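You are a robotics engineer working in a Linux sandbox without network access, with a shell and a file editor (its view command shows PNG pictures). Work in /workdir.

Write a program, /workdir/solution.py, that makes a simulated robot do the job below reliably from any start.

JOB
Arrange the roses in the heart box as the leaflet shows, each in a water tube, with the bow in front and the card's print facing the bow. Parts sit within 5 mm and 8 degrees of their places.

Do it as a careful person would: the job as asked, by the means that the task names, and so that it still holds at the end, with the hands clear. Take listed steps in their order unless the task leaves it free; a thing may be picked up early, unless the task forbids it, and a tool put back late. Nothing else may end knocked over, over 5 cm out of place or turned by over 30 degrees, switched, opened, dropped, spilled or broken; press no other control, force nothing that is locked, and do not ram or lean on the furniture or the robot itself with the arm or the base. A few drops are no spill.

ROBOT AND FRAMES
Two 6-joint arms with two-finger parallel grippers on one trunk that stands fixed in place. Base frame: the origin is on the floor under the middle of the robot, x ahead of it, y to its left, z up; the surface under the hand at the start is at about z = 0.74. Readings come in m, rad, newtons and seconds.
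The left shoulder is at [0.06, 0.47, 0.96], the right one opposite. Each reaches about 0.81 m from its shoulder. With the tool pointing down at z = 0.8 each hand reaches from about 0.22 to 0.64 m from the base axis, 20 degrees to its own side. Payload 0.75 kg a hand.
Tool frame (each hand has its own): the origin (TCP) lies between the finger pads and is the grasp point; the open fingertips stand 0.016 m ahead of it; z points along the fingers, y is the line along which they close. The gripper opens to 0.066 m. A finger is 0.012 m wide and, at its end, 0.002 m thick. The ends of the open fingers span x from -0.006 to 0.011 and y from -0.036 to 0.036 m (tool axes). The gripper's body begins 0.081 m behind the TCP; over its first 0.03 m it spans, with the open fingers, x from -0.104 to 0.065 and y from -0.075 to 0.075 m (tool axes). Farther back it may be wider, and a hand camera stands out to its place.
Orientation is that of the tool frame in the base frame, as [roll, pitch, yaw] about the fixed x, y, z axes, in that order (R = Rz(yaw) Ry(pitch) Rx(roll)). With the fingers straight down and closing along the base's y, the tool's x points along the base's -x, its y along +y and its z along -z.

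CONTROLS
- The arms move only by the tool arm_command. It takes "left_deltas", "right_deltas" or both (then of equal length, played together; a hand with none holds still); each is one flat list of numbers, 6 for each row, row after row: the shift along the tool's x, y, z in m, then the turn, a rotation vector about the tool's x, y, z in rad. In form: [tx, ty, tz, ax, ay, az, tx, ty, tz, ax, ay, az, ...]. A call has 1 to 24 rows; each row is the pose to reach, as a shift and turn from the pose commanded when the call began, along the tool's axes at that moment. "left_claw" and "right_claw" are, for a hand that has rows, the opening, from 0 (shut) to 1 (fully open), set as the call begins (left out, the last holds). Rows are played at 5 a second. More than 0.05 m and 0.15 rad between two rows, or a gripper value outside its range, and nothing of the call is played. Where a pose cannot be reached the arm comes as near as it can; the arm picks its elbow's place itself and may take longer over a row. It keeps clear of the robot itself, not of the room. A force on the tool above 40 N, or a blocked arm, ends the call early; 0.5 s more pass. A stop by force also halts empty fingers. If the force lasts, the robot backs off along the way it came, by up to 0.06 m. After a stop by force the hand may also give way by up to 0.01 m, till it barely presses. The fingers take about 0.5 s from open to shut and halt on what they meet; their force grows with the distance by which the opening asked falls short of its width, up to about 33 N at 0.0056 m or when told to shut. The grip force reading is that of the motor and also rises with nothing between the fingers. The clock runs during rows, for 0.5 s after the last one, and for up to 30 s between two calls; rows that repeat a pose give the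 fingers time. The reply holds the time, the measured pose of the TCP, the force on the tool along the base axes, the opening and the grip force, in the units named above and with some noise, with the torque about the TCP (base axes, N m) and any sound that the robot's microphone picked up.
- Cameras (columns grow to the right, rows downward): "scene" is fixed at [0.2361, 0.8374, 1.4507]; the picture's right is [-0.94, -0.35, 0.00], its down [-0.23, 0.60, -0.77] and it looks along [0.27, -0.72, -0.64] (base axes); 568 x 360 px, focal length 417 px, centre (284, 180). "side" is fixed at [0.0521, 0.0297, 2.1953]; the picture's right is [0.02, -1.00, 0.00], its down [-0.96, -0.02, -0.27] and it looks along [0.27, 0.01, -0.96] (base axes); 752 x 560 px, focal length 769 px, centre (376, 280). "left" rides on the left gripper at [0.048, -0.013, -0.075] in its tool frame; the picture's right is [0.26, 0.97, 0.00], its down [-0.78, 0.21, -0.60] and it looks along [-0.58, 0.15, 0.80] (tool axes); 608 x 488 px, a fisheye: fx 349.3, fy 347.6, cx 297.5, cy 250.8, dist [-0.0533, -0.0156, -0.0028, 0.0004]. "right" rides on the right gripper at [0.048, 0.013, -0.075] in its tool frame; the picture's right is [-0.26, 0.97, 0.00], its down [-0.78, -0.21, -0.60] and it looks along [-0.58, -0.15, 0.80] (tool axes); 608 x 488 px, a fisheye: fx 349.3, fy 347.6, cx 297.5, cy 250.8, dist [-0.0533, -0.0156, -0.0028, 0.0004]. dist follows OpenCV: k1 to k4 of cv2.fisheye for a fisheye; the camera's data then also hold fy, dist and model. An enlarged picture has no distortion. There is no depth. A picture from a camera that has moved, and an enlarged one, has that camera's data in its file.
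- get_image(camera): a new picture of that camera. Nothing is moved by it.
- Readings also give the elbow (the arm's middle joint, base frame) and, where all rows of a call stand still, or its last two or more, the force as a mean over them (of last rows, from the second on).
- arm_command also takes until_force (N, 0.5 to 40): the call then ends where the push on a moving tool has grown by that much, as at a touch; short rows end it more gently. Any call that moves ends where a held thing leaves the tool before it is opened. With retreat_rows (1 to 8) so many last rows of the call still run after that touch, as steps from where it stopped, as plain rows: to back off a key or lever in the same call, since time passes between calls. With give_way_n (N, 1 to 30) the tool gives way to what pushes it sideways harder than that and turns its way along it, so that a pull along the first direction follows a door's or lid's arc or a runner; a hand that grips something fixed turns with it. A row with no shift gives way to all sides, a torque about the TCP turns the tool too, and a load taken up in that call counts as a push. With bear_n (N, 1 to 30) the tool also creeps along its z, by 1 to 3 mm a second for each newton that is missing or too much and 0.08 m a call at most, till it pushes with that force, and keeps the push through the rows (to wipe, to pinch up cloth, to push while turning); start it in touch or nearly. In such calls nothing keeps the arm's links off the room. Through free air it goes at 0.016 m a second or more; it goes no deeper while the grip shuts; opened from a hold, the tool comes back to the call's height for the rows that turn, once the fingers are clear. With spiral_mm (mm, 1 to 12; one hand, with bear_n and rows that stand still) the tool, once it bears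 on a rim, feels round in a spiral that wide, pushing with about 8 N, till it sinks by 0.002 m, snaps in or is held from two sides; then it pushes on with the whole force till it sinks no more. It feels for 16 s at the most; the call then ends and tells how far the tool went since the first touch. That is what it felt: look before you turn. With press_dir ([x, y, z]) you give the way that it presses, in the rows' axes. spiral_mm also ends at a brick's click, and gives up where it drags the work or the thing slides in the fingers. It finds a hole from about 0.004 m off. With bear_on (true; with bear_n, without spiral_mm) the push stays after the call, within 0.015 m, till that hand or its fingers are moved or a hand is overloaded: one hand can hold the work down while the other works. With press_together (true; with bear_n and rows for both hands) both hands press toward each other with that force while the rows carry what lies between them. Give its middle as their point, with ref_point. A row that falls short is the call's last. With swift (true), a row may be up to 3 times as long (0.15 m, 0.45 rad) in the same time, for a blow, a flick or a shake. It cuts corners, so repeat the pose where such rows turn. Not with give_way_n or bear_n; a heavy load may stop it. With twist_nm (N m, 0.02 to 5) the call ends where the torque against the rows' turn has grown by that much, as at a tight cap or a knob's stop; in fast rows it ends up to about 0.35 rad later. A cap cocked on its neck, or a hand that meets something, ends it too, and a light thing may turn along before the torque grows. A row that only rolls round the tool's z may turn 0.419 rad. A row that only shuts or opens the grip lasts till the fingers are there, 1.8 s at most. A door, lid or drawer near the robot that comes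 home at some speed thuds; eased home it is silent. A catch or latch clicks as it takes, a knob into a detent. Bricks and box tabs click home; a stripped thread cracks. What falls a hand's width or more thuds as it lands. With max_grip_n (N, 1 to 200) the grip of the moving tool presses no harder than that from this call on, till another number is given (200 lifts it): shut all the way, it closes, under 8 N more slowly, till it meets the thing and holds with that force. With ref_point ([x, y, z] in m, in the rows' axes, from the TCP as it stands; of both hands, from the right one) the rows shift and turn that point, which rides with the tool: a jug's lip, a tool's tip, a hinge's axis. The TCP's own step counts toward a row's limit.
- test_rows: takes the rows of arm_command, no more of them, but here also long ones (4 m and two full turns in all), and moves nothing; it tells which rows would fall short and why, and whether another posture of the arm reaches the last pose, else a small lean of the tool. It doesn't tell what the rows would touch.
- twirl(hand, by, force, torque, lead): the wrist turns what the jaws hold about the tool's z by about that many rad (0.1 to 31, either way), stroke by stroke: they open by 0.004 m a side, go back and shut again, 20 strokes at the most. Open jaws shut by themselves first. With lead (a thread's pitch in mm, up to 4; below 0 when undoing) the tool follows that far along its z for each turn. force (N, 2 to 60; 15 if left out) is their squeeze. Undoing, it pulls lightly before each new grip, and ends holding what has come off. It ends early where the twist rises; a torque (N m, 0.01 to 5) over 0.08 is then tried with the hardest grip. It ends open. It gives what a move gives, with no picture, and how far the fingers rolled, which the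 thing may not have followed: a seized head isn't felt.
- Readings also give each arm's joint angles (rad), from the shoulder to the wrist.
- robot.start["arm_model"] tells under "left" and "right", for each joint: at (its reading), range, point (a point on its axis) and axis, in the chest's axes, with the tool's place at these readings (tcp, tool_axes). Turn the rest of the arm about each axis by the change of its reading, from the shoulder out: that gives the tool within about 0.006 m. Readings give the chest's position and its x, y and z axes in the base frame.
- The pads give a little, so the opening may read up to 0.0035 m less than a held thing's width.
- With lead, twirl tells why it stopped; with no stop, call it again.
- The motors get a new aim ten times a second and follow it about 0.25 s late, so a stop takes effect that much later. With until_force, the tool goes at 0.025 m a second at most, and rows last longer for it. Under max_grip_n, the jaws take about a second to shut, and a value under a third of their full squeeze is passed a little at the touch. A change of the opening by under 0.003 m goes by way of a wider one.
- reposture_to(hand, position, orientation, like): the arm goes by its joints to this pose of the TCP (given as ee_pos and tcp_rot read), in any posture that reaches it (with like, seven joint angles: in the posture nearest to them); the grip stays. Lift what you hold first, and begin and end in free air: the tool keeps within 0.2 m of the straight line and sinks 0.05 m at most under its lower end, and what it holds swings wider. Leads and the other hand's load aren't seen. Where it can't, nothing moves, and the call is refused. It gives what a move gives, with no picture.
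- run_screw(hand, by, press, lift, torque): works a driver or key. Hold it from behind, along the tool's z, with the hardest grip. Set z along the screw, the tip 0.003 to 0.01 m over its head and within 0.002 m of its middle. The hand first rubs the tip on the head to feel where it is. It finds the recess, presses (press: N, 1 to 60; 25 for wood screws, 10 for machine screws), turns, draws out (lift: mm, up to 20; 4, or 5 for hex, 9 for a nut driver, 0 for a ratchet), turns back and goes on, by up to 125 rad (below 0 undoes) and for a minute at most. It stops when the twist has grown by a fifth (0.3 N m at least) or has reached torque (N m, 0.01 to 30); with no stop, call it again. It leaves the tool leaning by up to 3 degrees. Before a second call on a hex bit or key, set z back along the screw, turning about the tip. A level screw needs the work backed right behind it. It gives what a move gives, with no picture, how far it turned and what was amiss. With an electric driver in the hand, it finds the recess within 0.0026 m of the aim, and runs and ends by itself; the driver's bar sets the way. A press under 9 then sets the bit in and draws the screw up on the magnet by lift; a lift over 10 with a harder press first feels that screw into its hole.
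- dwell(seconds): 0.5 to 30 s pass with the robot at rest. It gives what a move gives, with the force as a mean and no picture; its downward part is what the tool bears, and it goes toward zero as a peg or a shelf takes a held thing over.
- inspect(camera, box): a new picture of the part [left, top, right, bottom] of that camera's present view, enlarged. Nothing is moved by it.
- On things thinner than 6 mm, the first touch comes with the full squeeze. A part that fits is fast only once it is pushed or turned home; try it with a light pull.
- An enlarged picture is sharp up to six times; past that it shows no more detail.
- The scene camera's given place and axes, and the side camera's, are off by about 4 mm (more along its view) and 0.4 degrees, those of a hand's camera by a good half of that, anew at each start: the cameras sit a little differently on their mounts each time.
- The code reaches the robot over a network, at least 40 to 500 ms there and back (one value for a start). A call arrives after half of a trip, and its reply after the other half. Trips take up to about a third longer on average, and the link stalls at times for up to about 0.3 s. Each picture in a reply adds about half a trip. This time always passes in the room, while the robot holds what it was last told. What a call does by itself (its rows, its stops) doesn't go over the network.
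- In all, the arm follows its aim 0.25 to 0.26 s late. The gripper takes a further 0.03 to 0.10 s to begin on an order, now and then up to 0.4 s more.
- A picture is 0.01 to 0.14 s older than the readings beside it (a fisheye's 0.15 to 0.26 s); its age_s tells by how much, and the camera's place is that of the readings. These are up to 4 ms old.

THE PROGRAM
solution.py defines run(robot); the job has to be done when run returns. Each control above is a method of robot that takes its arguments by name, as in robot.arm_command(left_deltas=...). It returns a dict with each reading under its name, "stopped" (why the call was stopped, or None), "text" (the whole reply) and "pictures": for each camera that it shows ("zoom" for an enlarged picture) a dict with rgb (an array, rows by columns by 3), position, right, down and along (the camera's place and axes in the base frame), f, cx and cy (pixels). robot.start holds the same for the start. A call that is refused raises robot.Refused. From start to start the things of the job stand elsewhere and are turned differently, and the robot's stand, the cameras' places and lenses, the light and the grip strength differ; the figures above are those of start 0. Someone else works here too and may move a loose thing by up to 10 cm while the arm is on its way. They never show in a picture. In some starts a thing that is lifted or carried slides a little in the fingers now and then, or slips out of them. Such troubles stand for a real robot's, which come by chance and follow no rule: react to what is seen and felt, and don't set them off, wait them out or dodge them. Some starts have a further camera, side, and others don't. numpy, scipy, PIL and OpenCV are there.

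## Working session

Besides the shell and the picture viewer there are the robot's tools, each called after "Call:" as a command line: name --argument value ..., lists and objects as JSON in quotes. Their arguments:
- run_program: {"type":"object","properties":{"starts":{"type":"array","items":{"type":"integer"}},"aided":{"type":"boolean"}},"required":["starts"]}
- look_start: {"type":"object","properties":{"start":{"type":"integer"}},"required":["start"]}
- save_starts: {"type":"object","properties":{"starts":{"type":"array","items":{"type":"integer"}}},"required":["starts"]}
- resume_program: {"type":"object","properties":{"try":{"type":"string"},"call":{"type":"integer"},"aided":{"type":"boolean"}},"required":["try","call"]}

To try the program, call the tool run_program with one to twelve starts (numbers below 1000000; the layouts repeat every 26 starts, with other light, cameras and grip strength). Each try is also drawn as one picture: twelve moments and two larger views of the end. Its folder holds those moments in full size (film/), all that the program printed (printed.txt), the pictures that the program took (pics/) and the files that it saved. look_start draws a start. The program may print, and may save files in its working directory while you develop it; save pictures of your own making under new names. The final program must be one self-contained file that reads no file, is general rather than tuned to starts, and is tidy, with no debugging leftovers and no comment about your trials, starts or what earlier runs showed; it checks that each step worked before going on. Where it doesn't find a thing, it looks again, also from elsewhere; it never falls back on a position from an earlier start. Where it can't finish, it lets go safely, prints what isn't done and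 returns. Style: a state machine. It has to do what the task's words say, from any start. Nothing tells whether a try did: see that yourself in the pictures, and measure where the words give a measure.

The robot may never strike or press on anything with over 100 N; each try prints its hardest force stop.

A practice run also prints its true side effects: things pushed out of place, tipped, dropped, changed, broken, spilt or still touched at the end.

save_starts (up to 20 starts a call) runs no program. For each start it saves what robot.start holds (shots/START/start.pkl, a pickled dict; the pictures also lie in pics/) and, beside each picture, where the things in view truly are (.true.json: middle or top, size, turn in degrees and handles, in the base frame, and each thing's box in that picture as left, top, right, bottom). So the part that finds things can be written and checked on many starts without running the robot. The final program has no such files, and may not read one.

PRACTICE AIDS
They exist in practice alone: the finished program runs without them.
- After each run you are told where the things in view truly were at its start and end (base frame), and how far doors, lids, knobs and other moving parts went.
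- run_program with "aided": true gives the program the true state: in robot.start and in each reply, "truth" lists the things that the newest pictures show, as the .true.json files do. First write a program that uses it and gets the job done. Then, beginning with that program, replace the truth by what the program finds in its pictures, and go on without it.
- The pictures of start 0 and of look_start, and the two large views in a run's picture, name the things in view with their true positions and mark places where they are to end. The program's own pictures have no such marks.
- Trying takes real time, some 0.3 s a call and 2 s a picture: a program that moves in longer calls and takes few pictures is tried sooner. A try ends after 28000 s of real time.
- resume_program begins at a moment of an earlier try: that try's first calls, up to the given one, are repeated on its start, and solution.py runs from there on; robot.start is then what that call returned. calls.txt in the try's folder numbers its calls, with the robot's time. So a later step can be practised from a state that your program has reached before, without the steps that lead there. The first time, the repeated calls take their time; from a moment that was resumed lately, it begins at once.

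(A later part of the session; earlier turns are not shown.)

Call:
run_program --starts '[0,2,11,12]' --aided true

```text
start 0: the program ran to its end; ended at 85 s after 56 calls; force stops 0; side effects: heart insert is still touched; picture: runs/010_start0/film.png
truly, at the start (base frame, m): heart box middle [0.541, 0.025, 0.783], turned -86.0 degrees; tube insert middle [0.587, 0.368, 0.765], turned -77.0 degrees; capped water tube middle [0.328, 0.103, 0.785], turned -86.0 degrees; short red rose middle [0.54, -0.278, 0.81], turned -101.0 degrees; capped water tube middle [0.331, 0.055, 0.785], turned -86.0 degrees; short pink rose middle [0.476, -0.186, 0.81], turned -54.0 degrees; capped water tube middle [0.334, 0.008, 0.785], turned -86.0 degrees; short pink rose middle [0.618, -0.294, 0.81], turned -7.0 degrees; capped water tube middle [0.337, -0.04, 0.785], turned -86.0 degrees; short white rose middle [0.447, -0.342, 0.81], turned 40.0 degrees; capped water tube middle [0.376, 0.107, 0.785], turned -86.0 degrees; short red rose middle [0.526, -0.357, 0.81], turned 87.0 degrees; capped water tube middle [0.379, 0.059, 0.785], turned -86.0 degrees; short red rose middle [0.463, -0.263, 0.81], turned 134.0 degrees; capped water tube middle [0.382, 0.011, 0.785], turned -86.0 degrees; short red rose middle [0.604, -0.373, 0.81], turned -179.0 degrees
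truly, at the end (base frame, m): heart box middle [0.541, 0.025, 0.783], turned -86.0 degrees; tube insert middle [0.544, 0.022, 0.888], turned -85.0 degrees; capped water tube middle [0.328, 0.103, 0.785], turned -86.0 degrees; short red rose middle [0.54, -0.278, 0.81], turned -101.0 degrees; capped water tube middle [0.331, 0.055, 0.785], turned -86.0 degrees; short pink rose middle [0.476, -0.186, 0.81], turned -54.0 degrees; capped water tube middle [0.334, 0.008, 0.785], turned -86.0 degrees; short pink rose middle [0.618, -0.294, 0.81], turned -7.0 degrees; capped water tube middle [0.337, -0.04, 0.785], turned -86.0 degrees; short white rose middle [0.447, -0.342, 0.81], turned 40.0 degrees; capped water tube middle [0.376, 0.107, 0.785], turned -86.0 degrees; short red rose middle [0.526, -0.357, 0.81], turned 87.0 degrees; capped water tube middle [0.379, 0.059, 0.785], turned -86.0 degrees; short red rose middle [0.463, -0.263, 0.81], turned 134.0 degrees; capped water tube middle [0.382, 0.011, 0.785], turned -86.0 degrees; short red rose middle [0.604, -0.373, 0.81], turned -179.0 degrees
solution.py:99: RuntimeWarning: invalid value encountered in arcsin
  angle = np.linspace(-np.arcsin(LOBE[1] / radius), 135 * DEG, 40)

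start 2: the program ran to its end; ended at 81 s after 54 calls; force stops 0; side effects: heart insert is still touched; heart insert does not stay where it was left; picture: runs/010_start2/film.png
truly, at the start (base frame, m): heart box middle [0.501, 0.163, 0.783], turned -106.0 degrees; tube insert middle [0.513, 0.523, 0.765], turned -177.0 degrees; capped water tube middle [0.255, 0.189, 0.785], turned -88.0 degrees; short red rose middle [0.51, -0.138, 0.81], turned -64.0 degrees; capped water tube middle [0.257, 0.141, 0.785], turned -88.0 degrees; short pink rose middle [0.403, -0.104, 0.81], turned -17.0 degrees; capped water tube middle [0.258, 0.093, 0.785], turned -88.0 degrees; short pink rose middle [0.582, -0.104, 0.81], turned 30.0 degrees; capped water tube middle [0.259, 0.045, 0.785], turned -88.0 degrees; short white rose middle [0.475, -0.245, 0.81], turned 77.0 degrees; capped water tube middle [0.303, 0.19, 0.785], turned -88.0 degrees; short red rose middle [0.547, -0.209, 0.81], turned 124.0 degrees; capped water tube middle [0.305, 0.142, 0.785], turned -88.0 degrees; short red rose middle [0.439, -0.173, 0.81], turned 172.0 degrees; capped water tube middle [0.306, 0.094, 0.785], turned -88.0 degrees; short red rose middle [0.618, -0.175, 0.81], turned -142.0 degrees
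truly, at the end (base frame, m): heart box middle [0.501, 0.163, 0.783], turned -106.0 degrees; tube insert middle [0.504, 0.161, 0.888], turned -106.0 degrees; capped water tube middle [0.255, 0.189, 0.785], turned -88.0 degrees; short red rose middle [0.51, -0.138, 0.81], turned -64.0 degrees; capped water tube middle [0.257, 0.141, 0.785], turned -88.0 degrees; short pink rose middle [0.403, -0.104, 0.81], turned -17.0 degrees; capped water tube middle [0.258, 0.093, 0.785], turned -88.0 degrees; short pink rose middle [0.582, -0.104, 0.81], turned 30.0 degrees; capped water tube middle [0.259, 0.045, 0.785], turned -88.0 degrees; short white rose middle [0.475, -0.245, 0.81], turned 77.0 degrees; capped water tube middle [0.303, 0.19, 0.785], turned -88.0 degrees; short red rose middle [0.547, -0.209, 0.81], turned 124.0 degrees; capped water tube middle [0.305, 0.142, 0.785], turned -88.0 degrees; short red rose middle [0.439, -0.173, 0.81], turned 172.0 degrees; capped water tube middle [0.306, 0.094, 0.785], turned -88.0 degrees; short red rose middle [0.618, -0.175, 0.81], turned -142.0 degrees
solution.py:99: RuntimeWarning: invalid value encountered in arcsin
  angle = np.linspace(-np.arcsin(LOBE[1] / radius), 135 * DEG, 40)

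start 11: the program ran to its end; ended at 74 s after 55 calls; force stops 0; side effects: none; picture: runs/010_start11/film.png
truly, at the start (base frame, m): heart box middle [0.608, 0.071, 0.783], turned -89.0 degrees; tube insert middle [0.576, 0.368, 0.765], turned 85.0 degrees; capped water tube middle [0.361, 0.1, 0.785], turned -91.0 degrees; short red rose middle [0.6, -0.239, 0.81], turned -81.0 degrees; capped water tube middle [0.36, 0.052, 0.785], turned -91.0 degrees; short pink rose middle [0.508, -0.174, 0.81], turned -34.0 degrees; capped water tube middle [0.359, 0.004, 0.785], turned -91.0 degrees; short pink rose middle [0.678, -0.227, 0.81], turned 13.0 degrees; capped water tube middle [0.358, -0.044, 0.785], turned -91.0 degrees; short white rose middle [0.534, -0.33, 0.81], turned 60.0 degrees; capped water tube middle [0.409, 0.099, 0.785], turned -91.0 degrees; short red rose middle [0.613, -0.318, 0.81], turned 107.0 degrees; capped water tube middle [0.408, 0.051, 0.785], turned -91.0 degrees; short red rose middle [0.522, -0.251, 0.81], turned 154.0 degrees; capped water tube middle [0.407, 0.003, 0.785], turned -91.0 degrees; short red rose middle [0.692, -0.306, 0.81], turned -159.0 degrees
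truly, at the end (base frame, m): heart box middle [0.608, 0.071, 0.783], turned -89.0 degrees; tube insert middle [0.57, 0.378, 0.765], turned 89.0 degrees; capped water tube middle [0.361, 0.1, 0.785], turned -91.0 degrees; short red rose middle [0.6, -0.239, 0.81], turned -81.0 degrees; capped water tube middle [0.36, 0.052, 0.785], turned -91.0 degrees; short pink rose middle [0.508, -0.174, 0.81], turned -34.0 degrees; capped water tube middle [0.359, 0.004, 0.785], turned -91.0 degrees; short pink rose middle [0.678, -0.227, 0.81], turned 13.0 degrees; capped water tube middle [0.358, -0.044, 0.785], turned -91.0 degrees; short white rose middle [0.534, -0.33, 0.81], turned 60.0 degrees; capped water tube middle [0.409, 0.099, 0.785], turned -91.0 degrees; short red rose middle [0.613, -0.318, 0.81], turned 107.0 degrees; capped water tube middle [0.408, 0.051, 0.785], turned -91.0 degrees; short red rose middle [0.522, -0.251, 0.81], turned 154.0 degrees; capped water tube middle [0.407, 0.003, 0.785], turned -91.0 degrees; short red rose middle [0.692, -0.306, 0.81], turned -159.0 degrees

start 12: the program ran to its end; ended at 75 s after 56 calls; force stops 0; side effects: heart insert is still touched; picture: runs/010_start12/film.png
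truly, at the start (base frame, m): heart box middle [0.617, 0.131, 0.783], turned -97.0 degrees; tube insert middle [0.642, 0.408, 0.765], turned -87.0 degrees; capped water tube middle [0.384, 0.202, 0.785], turned -90.0 degrees; short red rose middle [0.611, -0.149, 0.81], turned -108.0 degrees; capped water tube middle [0.384, 0.154, 0.785], turned -90.0 degrees; short pink rose middle [0.558, -0.05, 0.81], turned -61.0 degrees; capped water tube middle [0.384, 0.106, 0.785], turned -90.0 degrees; short pink rose middle [0.686, -0.174, 0.81], turned -14.0 degrees; capped water tube middle [0.384, 0.058, 0.785], turned -90.0 degrees; short white rose middle [0.511, -0.201, 0.81], turned 33.0 degrees; capped water tube middle [0.432, 0.202, 0.785], turned -90.0 degrees; short red rose middle [0.587, -0.226, 0.81], turned 80.0 degrees; capped water tube middle [0.432, 0.154, 0.785], turned -90.0 degrees; short red rose middle [0.536, -0.125, 0.81], turned 127.0 degrees; capped water tube middle [0.432, 0.106, 0.785], turned -90.0 degrees; short red rose middle [0.662, -0.251, 0.81], turned 174.0 degrees
truly, at the end (base frame, m): heart box middle [0.617, 0.131, 0.783], turned -97.0 degrees; tube insert middle [0.617, 0.129, 0.883], turned -97.0 degrees; capped water tube middle [0.384, 0.202, 0.785], turned -90.0 degrees; short red rose middle [0.611, -0.149, 0.81], turned -108.0 degrees; capped water tube middle [0.384, 0.154, 0.785], turned -90.0 degrees; short pink rose middle [0.558, -0.05, 0.81], turned -61.0 degrees; capped water tube middle [0.384, 0.106, 0.785], turned -90.0 degrees; short pink rose middle [0.686, -0.174, 0.81], turned -14.0 degrees; capped water tube middle [0.384, 0.058, 0.785], turned -90.0 degrees; short white rose middle [0.511, -0.201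, 0.81], turned 33.0 degrees; capped water tube middle [0.432, 0.202, 0.785], turned -90.0 degrees; short red rose middle [0.587, -0.226, 0.81], turned 80.0 degrees; capped water tube middle [0.432, 0.154, 0.785], turned -90.0 degrees; short red rose middle [0.536, -0.125, 0.81], turned 127.0 degrees; capped water tube middle [0.432, 0.106, 0.785], turned -90.0 degrees; short red rose middle [0.662, -0.251, 0.81], turned 174.0 degrees
solution.py:99: RuntimeWarning: invalid value encountered in arcsin
  angle = np.linspace(-np.arcsin(LOBE[1] / radius), 135 * DEG, 40)
```

```bash
cd /workdir; ls; wc -l src/*.py dev/*.py; cat dev/mk.sh
```

```text
__pycache__
dev
out
pics
runs
shots
solution.py
src
start0
    75 src/a_geometry.py
    57 src/a_parts.py
   137 src/b_arm.py
   285 src/b_vision.py
   130 src/c_find.py
    61 src/c_small.py
    38 src/d_calibrate.py
   126 src/e_hand.py
   202 src/f_job.py
    91 dev/arm0.py
    33 dev/base0.py
    43 dev/e1.py
     7 dev/explib.py
    21 dev/fits.py
     4 dev/h1.py
    17 dev/kin0.py
    42 dev/lib0.py
    17 dev/montage.py
    44 dev/off.py
    40 dev/t1.py
    21 dev/t10.py
     4 dev/t11.py
    28 dev/t12.py
    21 dev/t13.py
    20 dev/t14.py
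    17 dev/t15.py
    10 dev/t16.py
    17 dev/t17.py
    17 dev/t18.py
    10 dev/t19.py
    16 dev/t2.py
    17 dev/t20.py
    25 dev/t21.py
    28 dev/t22.py
    18 dev/t3.py
    12 dev/t4.py
    10 dev/t5.py
    50 dev/t6.py
    11 dev/t7.py
    27 dev/t8.py
    36 dev/t9.py
    66 dev/trace.py
  1951 total
#!/bin/bash
# usage: mk.sh [extra files]
cd /workdir; for f in src/*.py; do cat $f; echo; echo; done > solution.py; for f in "$@"; do cat $f; done >> solution.py; python3 -m py_compile solution.py
```

```bash
cd /workdir; cat src/a_geometry.py src/a_parts.py src/b_arm.py
```

```text
from collections import namedtuple
from functools import cached_property

import numpy as np
import cv2
from scipy import ndimage
from scipy.optimize import least_squares
from scipy.spatial.transform import Rotation

MM = 1e-3
DEG = np.pi / 180
TABLE = 0.74
UP = np.array([0.0, 0.0, 1.0])
inv = np.linalg.inv
norm = np.linalg.norm


class Trouble(Exception):
    """A step did not come off."""


# ---------------------------------------------------------------- poses

def frame(shift=(0, 0, 0), turn=(0, 0, 0)):
    pose = np.eye(4)
    pose[:3, :3] = cv2.Rodrigues(np.array(turn, float))[0]
    pose[:3, 3] = shift
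    return pose


def twist(pose):
    return np.r_[pose[:3, 3], Rotation.from_matrix(pose[:3, :3]).as_rotvec()]


def flat(x, y, yaw=0.0, z=TABLE):
    return frame((x, y, z), (0, 0, yaw))


def carry(pose, points):
    return np.asarray(points) @ pose[:3, :3].T + pose[:3, 3]


def shifted(pose, shift):
    return frame(shift) @ pose


def at_height(pose, z):
    return shifted(pose, UP * (z - pose[2, 3]))


def heading(vector):
    return np.arctan2(vector[1], vector[0])


def wrap(angle, period=2 * np.pi):
    return (angle + period / 2) % period - period / 2


def unit(vector):
    return vector / (norm(vector, axis=-1, keepdims=True) + 1e-12)


def swing(start, end):
    """The smallest turn that takes one direction to another."""
    axis = np.cross(start, end)
    return unit(axis) * np.arctan2(norm(axis), np.dot(start, end))


def tool_pose(point, yaw=0.0, tilt=0.0):
    """Fingers down, the camera facing `yaw`, the fingertips swung that way by `tilt`."""
    return frame(point, (0, 0, yaw)) @ frame(turn=(0, np.pi - tilt, 0))


def level(pose, z=TABLE):
    return flat(*pose[:2, 3], heading(pose[:, 0]), z)
# ---------------------------------------------------------------- the shapes of the parts

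def circle(radius, z, centre=(0, 0), count=24):
    angle = np.arange(count) * 2 * np.pi / count
    return np.column_stack([centre[0] + radius * np.cos(angle), centre[1] + radius * np.sin(angle), np.full(count, z)])


def cylinder(radius, low, high, centre=(0, 0)):
    return np.vstack([circle(radius, low, centre), circle(radius, high, centre)])


def rectangle(half_x, half_y, z):
    return np.array([[half_x, half_y, z], [-half_x, half_y, z], [-half_x, -half_y, z], [half_x, -half_y, z]])


def block(half_x, half_y, low, high):
    return np.vstack([rectangle(half_x, half_y, low), rectangle(half_x, half_y, high)])


def heart(radius, z, spacing=6 * MM):
    """A heart's outline about the middle socket; x runs from the point to the cleft."""
    angle = np.linspace(-np.arcsin(LOBE[1] / radius), 135 * DEG, 40)
    lobe = np.column_stack([LOBE[0] + radius * np.cos(angle), LOBE[1] + radius * np.sin(angle), np.full(40, z)])
    point = [LOBE[0] - LOBE[1] - radius * np.sqrt(2), 0, z]
    return resample(np.vstack([lobe, point, lobe[:0:-1] * [1, -1, 1]]), spacing)


def finger_solids(gap):
    """Slices of both fingers, in the tool's frame."""
    cuts = [np.array([[x * MM, gap / 2 + y * MM, z * MM] for x in across for y in through]) for z, across, through in FINGER]
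    return [np.vstack(pair) * [1, side, 1] for side in (1, -1) for pair in zip(cuts, cuts[1:])]


def tube_solids(foot, hidden=0.0):
    """A tube from `hidden` above its foot up."""
    return [cylinder(7.25 * MM, hidden, 64 * MM) + foot, cylinder(9.45 * MM, 64 * MM, 75 * MM) + foot]


def bloom_solid(tip, margin=0.0):
    return np.vstack([circle(radius * MM + margin, z * MM) for z, radius in BLOOM]) + tip


FINGER = [(15, (-2, 9), (-0.5, 2)), (-20, (-13.5, 16), (3, 17)), (-45, (-23, 21), (5, 29)), (-56, (-28, 28), (6, 35)),
          (-75, (-28, 28), (6, 38))]
FINGER_LINES = [((6.5, 32.77, 14.5), (-0.5, 32.63, 14.1), 8), ((9.4, 35.72, 12.3), (15.84, 49.85, -20), 16),
                ((-1.77, 32.89, 11.3), (-20.55, 38.25, -40), 20)]
BLOOM = [(77, 3), (97, 15), (113, 25), (116, 25), (123, 12)]
LOBE = np.array([0.9, 46.8]) * MM
SOCKETS = np.array([[0, 0, 0], [-1, -1, 0], [-1, 1, 0], [1, -1, 0], [1, 1, 0], [0, -2, 0], [0, 2, 0], [-2, 0, 0]]) * 38.89 * MM
BOX_FLOOR, BOX_RIM = 4 * MM, 86 * MM
TUBE_RACK = np.array([47, 95, 28]) * MM
TUBE_HOLES = np.array([[x, y, 8] for x in (-24, 24) for y in (72, 24, -24, -72)]) * MM
ROSE_RACK = np.array([101, 101, 48]) * MM
ROSE_HOLES = np.array([[x, y, 8] for x in (-80, 0, 80) for y in (-80, 0, 80)]) * MM
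PICK_BLOCK = np.array([21.5, 61.5, 38]) * MM
BOW_HOLE, HOLDER_HOLE = np.array([[0, -40, 8], [0, 40, 8]]) * MM
CARD_BLOCK = np.array([18, 30, 20]) * MM
# ---------------------------------------------------------------- an arm

class Arm:
    """One arm with its camera. Poses are true ones: the joints' zero errors are taken out."""

    UPPER, CROOK, FORE, HAND = 0.3, 0.0595, 0.3, 0.1998
    STRETCH = 0.59
    SPAN = 66 * MM

    def __init__(self, robot, name):
        self.robot, self.name = robot, name
        self.shoulder = np.add(robot.start["chest position"], robot.start["arm_model"][name]["point"][1])
        self.note(robot.start)
        self.command = self.read
        self.zero = np.zeros(6)
        self.lag = np.array([[-3, -18, -9, -3, -5, -4], [3, 4, 9, 3, 4, 4]]) * 1e-3
        self.mount = self.given_mount = inv(self.read) @ camera_pose(robot.start["pictures"][name])
        self.gains = np.ones(3)
        self.knows_fingers = False

    def note(self, reply):
        self.read = frame(reply[self.name + "_ee_pos"], Rotation.from_euler("xyz", reply[self.name + "_tcp_rot"]).as_rotvec())
        self.gap = reply[self.name + "_finger_gap"]

    def joints(self, pose):
        wrist = self.wrist(pose)
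        upper, crook = np.hypot(self.UPPER, self.CROOK), np.arctan2(self.CROOK, self.UPPER)
        bend = np.arccos(np.clip((wrist @ wrist - upper ** 2 - self.FORE ** 2) / (2 * upper * self.FORE), -1, 1))
        lift = np.arctan2(norm(wrist[:2]), wrist[2]) - np.arctan2(self.FORE * np.sin(bend), upper + self.FORE * np.cos(bend))
        forearm = Rotation.from_euler("ZY", [heading(wrist), lift + bend])
        return np.r_[heading(wrist), lift - crook, bend + crook, (forearm.inv() * Rotation.from_matrix(pose[:3, :3])).as_euler("ZYZ")]

    def forward(self, q):
        return (frame(self.shoulder, (0, 0, q[0])) @ frame(turn=(0, q[1], 0)) @ frame((self.CROOK, 0, self.UPPER), (0, q[2], 0))
                @ frame((0, 0, self.FORE), (0, 0, q[3])) @ frame(turn=(0, q[4], 0)) @ frame((0, 0, self.HAND), (0, 0, q[5])))

    def wrist(self, pose):
        return pose[:3, 3] - self.HAND * pose[:3, 2] - self.shoulder

    def corrected(self, read):
        return self.forward(self.joints(read) + self.zero)

    @property
    def pose(self):
        return self.corrected(self.read)

    def bearing(self, point):
        return heading(point[:2] - self.shoulder[:2])

    def reaches(self, pose):
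        return norm(self.wrist(pose)) <= self.STRETCH

    def leaned(self, pose, angle, about=None):
        """The pose with the wrist leaning toward the shoulder."""
        about = pose[:3, 3] if about is None else about
        return frame(about, unit(np.cross(about - self.shoulder, UP)) * angle) @ shifted(pose, -about)

    def within_reach(self, pose):
        for _ in range(60):
            if not self.reaches(pose):
                pose = self.leaned(pose, DEG)
        return pose

    def line(self, start, end, speed, ease):
        """Poses along a straight line, with the wrist turning the way that its joints allow."""
        first, last = self.joints(start), self.joints(end)
        length = norm((end - start)[:3, 3])
        turn = max(abs(last - first)[3:].max(), norm(twist(inv(start) @ end)[3:]))
        marks = list(np.linspace(0, 1, int(max(length / (0.2 * speed), turn / 0.13)) + 2)[1:])
        span = max(length, 0.2 * turn)
        if ease and span / len(marks) > 8 * MM:
            marks.insert(-1, 1 - 3 * MM / span)
        for mark in marks:
            pose, straight = self.forward(first + mark * (last - first)), start + mark * (end - start)
            pose = frame(turn=swing(pose[:3, 2], straight[:3, 2])) @ pose
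            pose[:3, 3] = straight[:3, 3]
            yield pose

    def play(self, poses, **options):
        """Sends poses as rows. Gives the reason if the robot stopped early."""
        fine = []
        for start, end in zip([self.command] + poses, poses):
            step = twist(inv(start) @ end)
            count = int(max(norm(step[:3]) / 0.048, norm(step[3:]) / 0.145)) + 1
            fine += [start @ frame(step[:3] * k / count, step[3:] * k / count) for k in range(1, count + 1)]
        for first in range(0, len(fine), 24):
            batch = fine[first:first + 24]
            rows = np.ravel([twist(inv(self.command) @ pose) for pose in batch]).tolist()
            reply = self.robot.arm_command(**{self.name + "_deltas": rows}, **options)
            self.note(reply)
            self.command = self.read if reply["stopped"] else batch[-1]
            if reply["stopped"]:
                return reply["stopped"]
        return None

    def move(self, *targets, speed=0.22, free=True, **options):
        """Goes through the targets, leading each joint by what friction holds it back; learns that in free air."""
        path = [self.pose]
        for target in targets:
            path += self.line(path[-1], target, speed, target is targets[-1])
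        aim, rest, way, poses = self.joints(self.command), self.joints(self.read), np.zeros(6), []
        for pose in path[1:]:
            goal = self.joints(pose) - self.zero
            moves = (abs(goal - rest) > 1e-3) | ((goal - rest) * way > 0)
            way, rest = np.where(moves, np.sign(goal - rest), way), np.where(moves, goal, rest)
            aim = np.where(moves, goal + np.where(way > 0, self.lag[1], self.lag[0]), np.clip(aim, *(rest + self.lag)))
            poses.append(self.forward(aim))
        stopped = self.play(poses, **options)
        if free and not stopped:
            lag = aim - self.joints(self.read)
            for joint in np.flatnonzero(way):
                side = int(way[joint] > 0)
                miss = np.clip(lag[joint] - self.lag[side, joint], -0.01, 0.01)
                self.lag[side, joint] += 0.6 * miss
                self.lag[1 - side, joint] += 0.15 * miss
        return stopped

    def settle(self, target, tolerance=1 * MM):
        for _ in range(3):
            if norm((self.pose - target)[:3, 3]) > tolerance:
                self.move(target, speed=0.03)

    def opening(self, gap):
        return {self.name + "_claw": min(gap / self.SPAN, 1.0)}

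    def grip(self, gap, rows=3, **options):
        return self.play([self.command] * rows, **self.opening(gap), **options)

    def look(self, point=None, radius=None):
        """The camera's picture, or an enlarged one of a ball about a point."""
        if point is None:
            return View(self, self.robot.get_image(camera=self.name)["pictures"][self.name])
        whole = View(self, self.robot.start["pictures"][self.name], self.read)
        half = np.clip(radius * whole.scale(point), 45, 240)
        centre = np.clip(whole.project(point), half, whole.size - half)
        box = [int(edge) for edge in np.r_[centre - half, centre + half]]
        return View(self, self.robot.inspect(camera=self.name, box=box)["pictures"]["zoom"])
```

```bash
cd /workdir; cat src/b_vision.py src/c_find.py
```

```text
# ---------------------------------------------------------------- pictures

class View:
    """A picture of a hand's camera, placed by that arm's present calibration."""

    def __init__(self, arm, picture, read=None):
        self.arm, self.gap, self.picture, self.raw = arm, arm.gap, picture, picture["rgb"]
        self.read = camera_pose(picture) @ inv(arm.given_mount) if read is None else read
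        self.focal = np.array([picture["f"], picture.get("fy", picture["f"])])
        self.centre = np.array([picture["cx"], picture["cy"]]) - 0.5
        self.lens = picture["dist"] if picture.get("model") == "fisheye" else None
        self.size = np.array(self.raw.shape[1::-1])
        self.tool = self.arm.corrected(self.read)
        self.pose = self.tool @ self.arm.mount
        self.eye = self.pose[:3, 3]

    def again(self):
        """The same picture under the arm's newest calibration."""
        view = View(self.arm, self.picture)
        view.gap = self.gap
        return view

    def bend(self, angle):
        return 1 + sum(k * angle ** (2 * i + 2) for i, k in enumerate(self.lens))

    def project(self, points):
        local = (points - self.eye) @ self.pose[:3, :3]
        if self.lens is None:
            return local[..., :2] / np.maximum(local[..., 2:], MM) * self.focal + self.centre
        radius = norm(local[..., :2], axis=-1, keepdims=True) + 1e-12
        angle = np.minimum(np.arctan2(radius, local[..., 2:]), 1.4)
        return local[..., :2] * (angle * self.bend(angle) / radius) * self.focal + self.centre

    def rays(self, pixels):
        plane = (np.asarray(pixels, float) - self.centre) / self.focal
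        if self.lens is not None:
            angle = radius = np.clip(norm(plane, axis=-1, keepdims=True), 1e-9, 1.15)
            for _ in range(12):
                angle = radius / self.bend(angle)
            plane = unit(plane) * np.tan(angle)
        return unit(np.concatenate([plane, np.ones_like(plane[..., :1])], -1)) @ self.pose[:3, :3].T

    def on_level(self, pixels, z):
        rays = self.rays(pixels)
        return self.eye + rays * (z - self.eye[2]) / np.minimum(rays[..., 2:], -0.02)

    def scale(self, point):
        """Pixels to the metre at a point."""
        return self.focal[0] / norm(point - self.eye)

    def cover(self, solids):
        """The pixels that convex solids cover."""
        mask = np.zeros(self.raw.shape[:2], np.uint8)
        for solid in solids:
            pixels = np.clip(self.project(solid), -9e3, 9e3).round().astype(np.int32)
            cv2.fillConvexPoly(mask, cv2.convexHull(pixels), 1)
        return mask

    @cached_property
    def clear(self):
        """1 where neither a finger nor the lens's rim hides the room."""
        hidden = self.cover(carry(self.tool, part) for part in finger_solids(self.gap))
        if self.lens is not None:
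            rows, columns = np.indices(hidden.shape)
            hidden[np.hypot(columns - self.centre[0], rows - self.centre[1]) > 0.93 * self.focal[0]] = 1
        return 1 - cv2.dilate(hidden, disc(3 if self.arm.knows_fingers else 14)).astype(np.float32)

    @cached_property
    def rgb(self):
        return cv2.GaussianBlur(self.raw * self.arm.gains.astype(np.float32), (0, 0), 0.7)

    def blend(self, *weights):
        return self.rgb @ np.float32(weights) / (self.rgb.sum(2) + 45)

    @cached_property
    def colour(self):
        return np.log(self.rgb + 20)

    @cached_property
    def light(self):
        return np.log(self.rgb.mean(2) + 20)

    @cached_property
    def green(self):
        return np.clip(np.minimum(self.blend(-6, 6, 0), self.blend(0, 12, -12)), 0, 1)

    @cached_property
    def gold(self):
        return np.clip(np.minimum(self.blend(-12, 21, -9), self.blend(8, -3, -5)), 0, 1)

    @cached_property
    def rosy(self):
        return np.clip(np.minimum(self.blend(7, -15, 8), self.blend(10, -10, 0)), 0, 1)

    @cached_property
    def warm(self):
        return np.clip(self.blend(5, 0, -5), 0, 1)

    @cached_property
    def yellow(self):
        return self.blend(0, 5, -5)


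def camera_pose(picture):
    axes = np.array([picture["right"], picture["down"], picture["along"]]).T
    return frame(picture["position"], Rotation.from_matrix(axes).as_rotvec())


def disc(radius):
    reach = int(radius)
    return (np.hypot(*np.mgrid[-reach:reach + 1, -reach:reach + 1]) <= radius).astype(np.uint8)


def sample(image, pixels, outside=cv2.BORDER_CONSTANT):
    spots = np.float32(pixels)
    if spots.ndim == 2:
        return sample(image, spots[:, None], outside)[:, 0] if len(spots) else np.zeros(0)
    return cv2.remap(image, spots, None, cv2.INTER_LINEAR, borderMode=outside)


class Plan:
    """A square of the table as seen from straight above: rows along x, columns along y."""

    def __init__(self, centre, half, step):
        self.step = step
        ticks = np.arange(-half, half + step / 2, step)
        self.xy = np.dstack(np.meshgrid(centre[0] + ticks, centre[1] + ticks, indexing="ij"))

    def level(self, view, image, z):
        """The image laid on the level z, and where that is in sight."""
        pixels = view.project(np.dstack([self.xy, np.full(self.xy.shape[:2], z)]))
        return sample(image, pixels, cv2.BORDER_REPLICATE), sample(view.clear, pixels)

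    def mean(self, image, outer, inner=0.0):
        """Means over a disc or ring about each cell."""
        reach = int(outer / self.step) + 1
        radius = np.hypot(*np.mgrid[-reach:reach + 1, -reach:reach + 1])
        kernel = np.clip(outer / self.step - radius + 0.5, 0, 1)
        if inner:
            kernel -= np.clip(inner / self.step - radius + 0.5, 0, 1)
        return cv2.filter2D(image, -1, np.float32(kernel / kernel.sum()))

    def contrast(self, image, seen, limit):
        """How far each cell stands out from what is round it."""
        around = self.mean(image * seen, 18 * MM) / (self.mean(seen, 18 * MM) + 1e-3)
        return self.mean(np.clip(image - around, -limit, limit) * seen, 3 * MM)

    def footprint(self, view, image, height):
        """Where an upright block may stand whose colour the image marks: from -0.5 (not) to 0.5."""
        levels = [self.level(view, image, TABLE + z) for z in (0, height)]
        return self.mean(np.min([np.clip(2 * value - 0.9, -0.5, 0.5) * seen for value, seen in levels], 0), 3 * MM)

    def search(self, layers, yaws):
        """Where a pattern scores best. A layer is a score map and the pattern's points on it."""
        best = (-np.inf, None)
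        size = len(self.xy)
        rim = int(max(norm(points[:, :2], axis=1).max() for _, points in layers) / self.step) + 2
        padded = [np.pad(score, rim) for score, _ in layers]
        for yaw in yaws:
            total = np.zeros((size, size), np.float32)
            for score, (_, points) in zip(padded, layers):
                for i, j in (carry(flat(0, 0, yaw), points)[:, :2] / self.step).round().astype(int) + rim:
                    total += score[i:i + size, j:j + size]
            if total.max() > best[0]:
                best = total.max(), flat(*self.xy.reshape(-1, 2)[total.argmax()], yaw)
        return best[0] / sum(len(points) for _, points in layers), best[1]


# ---------------------------------------------------------------- fitting shapes to edges

Edges = namedtuple("Edges", "view image points normals")
Fit = namedtuple("Fit", "pose support count information")


def loop_edges(view, image, pose, loop):
    """The edge points of a closed curve, inside which the image is high."""
    pixels = view.project(carry(pose, loop))
    along = unit(np.roll(pixels, -1, 0) - np.roll(pixels, 1, 0))
    normals = along[:, ::-1] * [1, -1]
    return Edges(view, image, loop, normals * np.sign(np.sum(normals * (pixels - pixels.mean(0)))))


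def line_edges(view, image, pose, start, end, count):
    points = np.linspace(start, end, count)
    along = unit(np.gradient(view.project(carry(pose, points)), axis=0))
    return Edges(view, image, points, along[:, ::-1] * [1, -1])


def outline_edges(view, image, pose, solids, spacing=2 * MM):
    """The silhouette of a body made of convex solids, inside which the image is high."""
    eye = carry(inv(pose), view.eye)
    facing = frame(turn=swing(UP, unit(np.vstack(solids).mean(0) - eye)))[:3, :3]

    def picture(points):
        local = (points - eye) @ facing
        return np.float32(1e3 * local[:, :2] / local[:, 2:])

    hulls = [solid[cv2.convexHull(picture(solid), returnPoints=False)[:, 0]] for solid in solids]
    parts = []
    for hull in hulls:
        edges = loop_edges(view, image, pose, resample(hull, spacing))
        for other in (picture(other) for other in hulls if other is not hull):
            edges = only(edges, [cv2.pointPolygonTest(other, spot, True) < -3 for spot in picture(edges.points).tolist()])
        parts.append(edges)
    return Edges(view, image, np.vstack([e.points for e in parts]), np.vstack([e.normals for e in parts]))


def resample(loop, spacing):
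    loop = np.vstack([loop, loop[:1]])
    length = np.r_[0, np.cumsum(norm(np.diff(loop, axis=0), axis=1))]
    marks = np.linspace(0, length[-1], max(8, int(length[-1] / spacing)), endpoint=False)
    return np.column_stack([np.interp(marks, length, column) for column in loop.T])


def only(edges, keep):
    keep = np.array(keep, bool)
    return edges._replace(points=edges.points[keep], normals=edges.normals[keep])


def unhidden(edges, pose, hidden):
    return only(edges, sample(np.float32(hidden), edges.view.project(carry(pose, edges.points))) < 0.1)


def match_edges(edges, pose, reach, behind_fingers):
    """Looks across each edge point for the steepest fall of the image; gives the pixel and a weight."""
    view = edges.view
    pixels = view.project(carry(pose, edges.points))
    keep = np.all((pixels > 3) & (pixels < view.size - 4), axis=1)
    if behind_fingers:
        keep &= sample(view.clear, pixels) > 0.9
    edges, pixels = only(edges, keep), pixels[keep]
    if not keep.any():
        return edges, pixels, np.zeros(0)
    grain = np.sqrt(view.focal[0] / 350)
    count = int(max(2 * reach * view.scale(carry(pose, edges.points.mean(0))) / grain, 3)) + 4
    steps = np.arange(-count, count + 1) * grain / 2
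    values = sample(edges.image, pixels[:, None] + edges.normals[:, None] * steps[:, None], cv2.BORDER_REPLICATE)
    fall = -2 * ndimage.gaussian_filter1d(values, 1.5, axis=1, order=1, mode="nearest")
    if fall.ndim == 3:
        fall = norm(fall, axis=2)
    peak = (fall[:, 3:-3] >= fall[:, 2:-4]) & (fall[:, 3:-3] > fall[:, 4:-2])
    best = 3 + np.argmax(peak * (np.sqrt(np.maximum(fall, 0)) * (1 - 0.5 * abs(steps / steps[-1])))[:, 3:-3], axis=1)
    rows = np.arange(len(best))
    before, top, after = (fall[rows, best + k] for k in (-1, 0, 1))
    between = np.clip((after - before) / (2 * (2 * top - before - after) + 1e-9), -0.5, 0.5)
    found = pixels + edges.normals * (steps[best] + between * grain / 2)[:, None]
    return edges, found, np.clip(top / 0.04 - 0.25, 0, 1) * peak[rows, best - 3]


def fit_shape(shape, guess, slack, reaches=(5 * MM, 3 * MM, 1.5 * MM), behind_fingers=True):
    """Moves a pose till the edges shape(pose) lie on those of the pictures.

    slack is how far the guess may be off, as shifts and turns in its own axes.
    """
    slack = np.array(slack, float)
    free = np.flatnonzero(slack)
    state = np.zeros(6)
    support, count, information = 0.0, 0, np.zeros((6, 6))

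    def posed(state):
        return guess @ frame(state[:3], state[3:])

    for reach in reaches:
        matches = [match_edges(edges, posed(state), reach, behind_fingers) for edges in shape(posed(state))]
        matches = [match for match in matches if len(match[2])]
        if not matches:
            return Fit(guess, 0.0, 0, information)
        strength = np.concatenate([weights for _, _, weights in matches])
        pixel = np.concatenate([np.full(len(w), 1 / e.view.scale(carry(guess, e.points.mean(0)))) for e, _, w in matches])

        def misses(state):
            pose = posed(state)
            return pixel * np.concatenate([np.sum((e.view.project(carry(pose, e.points)) - found) * e.normals, 1)
                                           for e, found, _ in matches])

        noise = np.hypot(pixel, 0.3 * MM)
        for width in (1.0, 0.5, 0.25, 0.2):
            miss = misses(state)
            slope = np.column_stack([(misses(state + 1e-5 * np.eye(6)[k]) - miss) / 1e-5 for k in free])
            weights = strength / (1 + (miss / np.maximum(width * reach, 0.7 * pixel)) ** 2) ** 2 / noise ** 2
            information[np.ix_(free, free)] = slope.T @ (slope * weights[:, None])
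            state[free] -= np.linalg.solve(information[np.ix_(free, free)] + np.diag(slack[free] ** -2),
                                           slope.T @ (weights * miss) + state[free] / slack[free] ** 2)
        support, count = np.mean(strength * (abs(misses(state)) < 1.5 * noise)), len(strength)
    return Fit(posed(state), support, count, information)
# ---------------------------------------------------------------- what the things on the table look like

LOOSE = np.r_[[20 * MM] * 3, [4 * DEG] * 3]
ON_TABLE = np.r_[10 * MM, 10 * MM, 2 * MM, 0, 0, 4 * DEG]
WIDE = np.array([7, 5, 3, 1.5]) * MM


def finger_edges(view, image, pose):
    return [line_edges(view, image, pose, np.multiply(start, mirror), np.multiply(end, mirror), count)
            for start, end, count in FINGER_LINES for mirror in ([MM, MM, MM], [MM, -MM, MM])]


def visible(edges, pose, solids):
    """The edges that the solids do not hide."""
    hidden = edges[0].view.cover(carry(pose, solid) for solid in solids)
    return [unhidden(part, pose, hidden) for part in edges]


def wood_edges(view, pose, size, load):
    outline = outline_edges(view, view.warm, pose, [block(size[0], size[1], 0, size[2])], size[1] / 15)
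    return visible([outline], pose, load)


def full_rack_edges(view, pose):
    tubes = [solid for hole in TUBE_HOLES for solid in tube_solids(hole, 20 * MM)]
    return [outline_edges(view, view.green, pose, tubes, 4 * MM)] + rack_edges(view, pose)


def rack_edges(view, pose):
    return wood_edges(view, pose, TUBE_RACK, [cylinder(12 * MM, 20 * MM, 77 * MM) + hole for hole in TUBE_HOLES])


def rose_rack_edges(view, pose):
    return wood_edges(view, pose, ROSE_RACK, [bloom_solid(hole, 4 * MM) for hole in ROSE_HOLES])


def pick_block_edges(view, pose):
    load = [block(10 * MM, 36 * MM, 85 * MM, 115 * MM) + BOW_HOLE, block(6 * MM, 17 * MM, 125 * MM, 150 * MM) + HOLDER_HOLE]
    return wood_edges(view, pose, PICK_BLOCK, load)


def card_block_edges(view, pose):
    return wood_edges(view, pose, CARD_BLOCK, [block(2 * MM, 39 * MM, 15 * MM, 60 * MM)])


def socket_edges(view, pose):
    return [loop_edges(view, -view.light, pose, circle(7.95 * MM, 38.25 * MM, socket, 16)) for socket in SOCKETS]


def insert_edges(view, pose):
    plate = loop_edges(view, view.light, pose, heart(65.5 * MM, 3 * MM, 4 * MM))
    return socket_edges(view, pose) + visible([plate], pose, [cylinder(13 * MM, 0, 42 * MM, socket) for socket in SOCKETS])


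def box_edges(view, pose):
    """The rim: its inner edge where the wall's outside faces the camera, else its outer edge."""
    edges = []
    for radius, side in ((67.3 * MM, 1), (70.3 * MM, -1)):
        rim = heart(radius, BOX_RIM, 4 * MM)
        outward = np.cross(unit(np.roll(rim, -1, 0) - np.roll(rim, 1, 0)), UP)
        facing = np.sum(outward * unit(carry(inv(pose), view.eye) - rim), 1)
        edges.append(only(loop_edges(view, -view.light, pose, rim), side * facing > 0.03))
    return edges


def wood_layers(plan, view, size):
    wood = plan.footprint(view, view.warm, size[2])
    return [(sign * wood, resample(rectangle(*(size[:2] - sign * 5 * MM), 0), size[:2].sum() / 8)) for sign in (1, -1)]


def spot_full_rack(view, plan):
    layers = []
    for height in (45 * MM, 60 * MM, 77 * MM):
        green = np.prod(plan.level(view, view.green, TABLE + height), 0)
        layers.append((plan.mean(green, 6 * MM) - plan.mean(green, 22 * MM, 12 * MM), TUBE_HOLES))
    return [plan.search(layers, np.arange(-90, 90, 3) * DEG)]


def spot_rack(view, plan):
    return [plan.search(wood_layers(plan, view, TUBE_RACK), np.arange(-90, 90, 3) * DEG)]


def spot_rose_rack(view, plan):
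    return [plan.search(wood_layers(plan, view, ROSE_RACK), np.arange(-45, 45, 2) * DEG)]


def spot_pick_block(view, plan):
    layers = wood_layers(plan, view, PICK_BLOCK)
    for hole, height in ((BOW_HOLE, 113 * MM), (HOLDER_HOLE, 145 * MM)):
        gold = plan.mean(np.prod(plan.level(view, view.gold, TABLE + height), 0), 4 * MM)
        layers.append((2 * np.minimum(gold, 0.4), hole + np.outer([-1, 0, 1], [0, 9 * MM, 0])))
    return [plan.search(layers, np.arange(0, 360, 4) * DEG)]


def spot_card_block(view, plan):
    return [plan.search(wood_layers(plan, view, CARD_BLOCK), np.arange(first, first + 45, 5) * DEG) for first in range(-90, 90, 45)]


def spot_insert(view, plan):
    light, seen = plan.level(view, view.light, TABLE + 39 * MM)
    holes = np.clip(plan.mean(light, 14 * MM, 9 * MM) - plan.mean(light, 6 * MM), -0.2, 0.3) * (plan.mean(seen, 14 * MM) > 0.95)
    white = plan.contrast(*plan.level(view, view.light, TABLE + 3 * MM), 0.1)
    layers = [(3 * holes, SOCKETS), (white, heart(60 * MM, 0, 18 * MM)), (-white, heart(71 * MM, 0, 20 * MM))]
    return [plan.search(layers, np.arange(first, first + 90, 4) * DEG) for first in range(0, 360, 90)]


def spot_box(view, plan):
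    white = plan.contrast(*plan.level(view, view.light, TABLE + BOX_RIM), 0.15)
    return [plan.search([(-white, heart(62 * MM, 0, 18 * MM)), (white, heart(76 * MM, 0, 20 * MM))], np.arange(0, 360, 4) * DEG)]


Sight = namedtuple("Sight", "spot edges middle distance score")
SIGHTS = {
    "tubes": Sight(spot_full_rack, full_rack_edges, (0, 0, 0.04), 0.28, 0.3),
    "tube rack": Sight(spot_rack, rack_edges, (0, 0, 0.03), 0.30, 0.2),
    "rose rack": Sight(spot_rose_rack, rose_rack_edges, (0, 0, 0.08), 0.38, 0.2),
    "pick block": Sight(spot_pick_block, pick_block_edges, (0, 0, 0.08), 0.30, 0.3),
    "card block": Sight(spot_card_block, card_block_edges, (0, 0, 0.03), 0.28, 0.25),
    "insert": Sight(spot_insert, insert_edges, (-0.03, 0, 0.02), 0.32, 0.08),
    "box": Sight(spot_box, box_edges, (-0.03, 0, 0.08), 0.33, 0.06),
}


def recognise(view, name, slack=ON_TABLE):
    """The best fit of a thing in a picture, or None."""
    sight = SIGHTS[name]
    plan = Plan(view.on_level(view.centre * [1, 0.7], TABLE), 0.27, 3 * MM)
    fits = [fit_shape(lambda pose: sight.edges(view, pose), guess, slack, WIDE)
            for score, guess in sight.spot(view, plan) if score > sight.score]
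    return max((fit for fit in fits if fit.support > 0.6 and fit.count > 30), key=lambda fit: fit.support, default=None)
```

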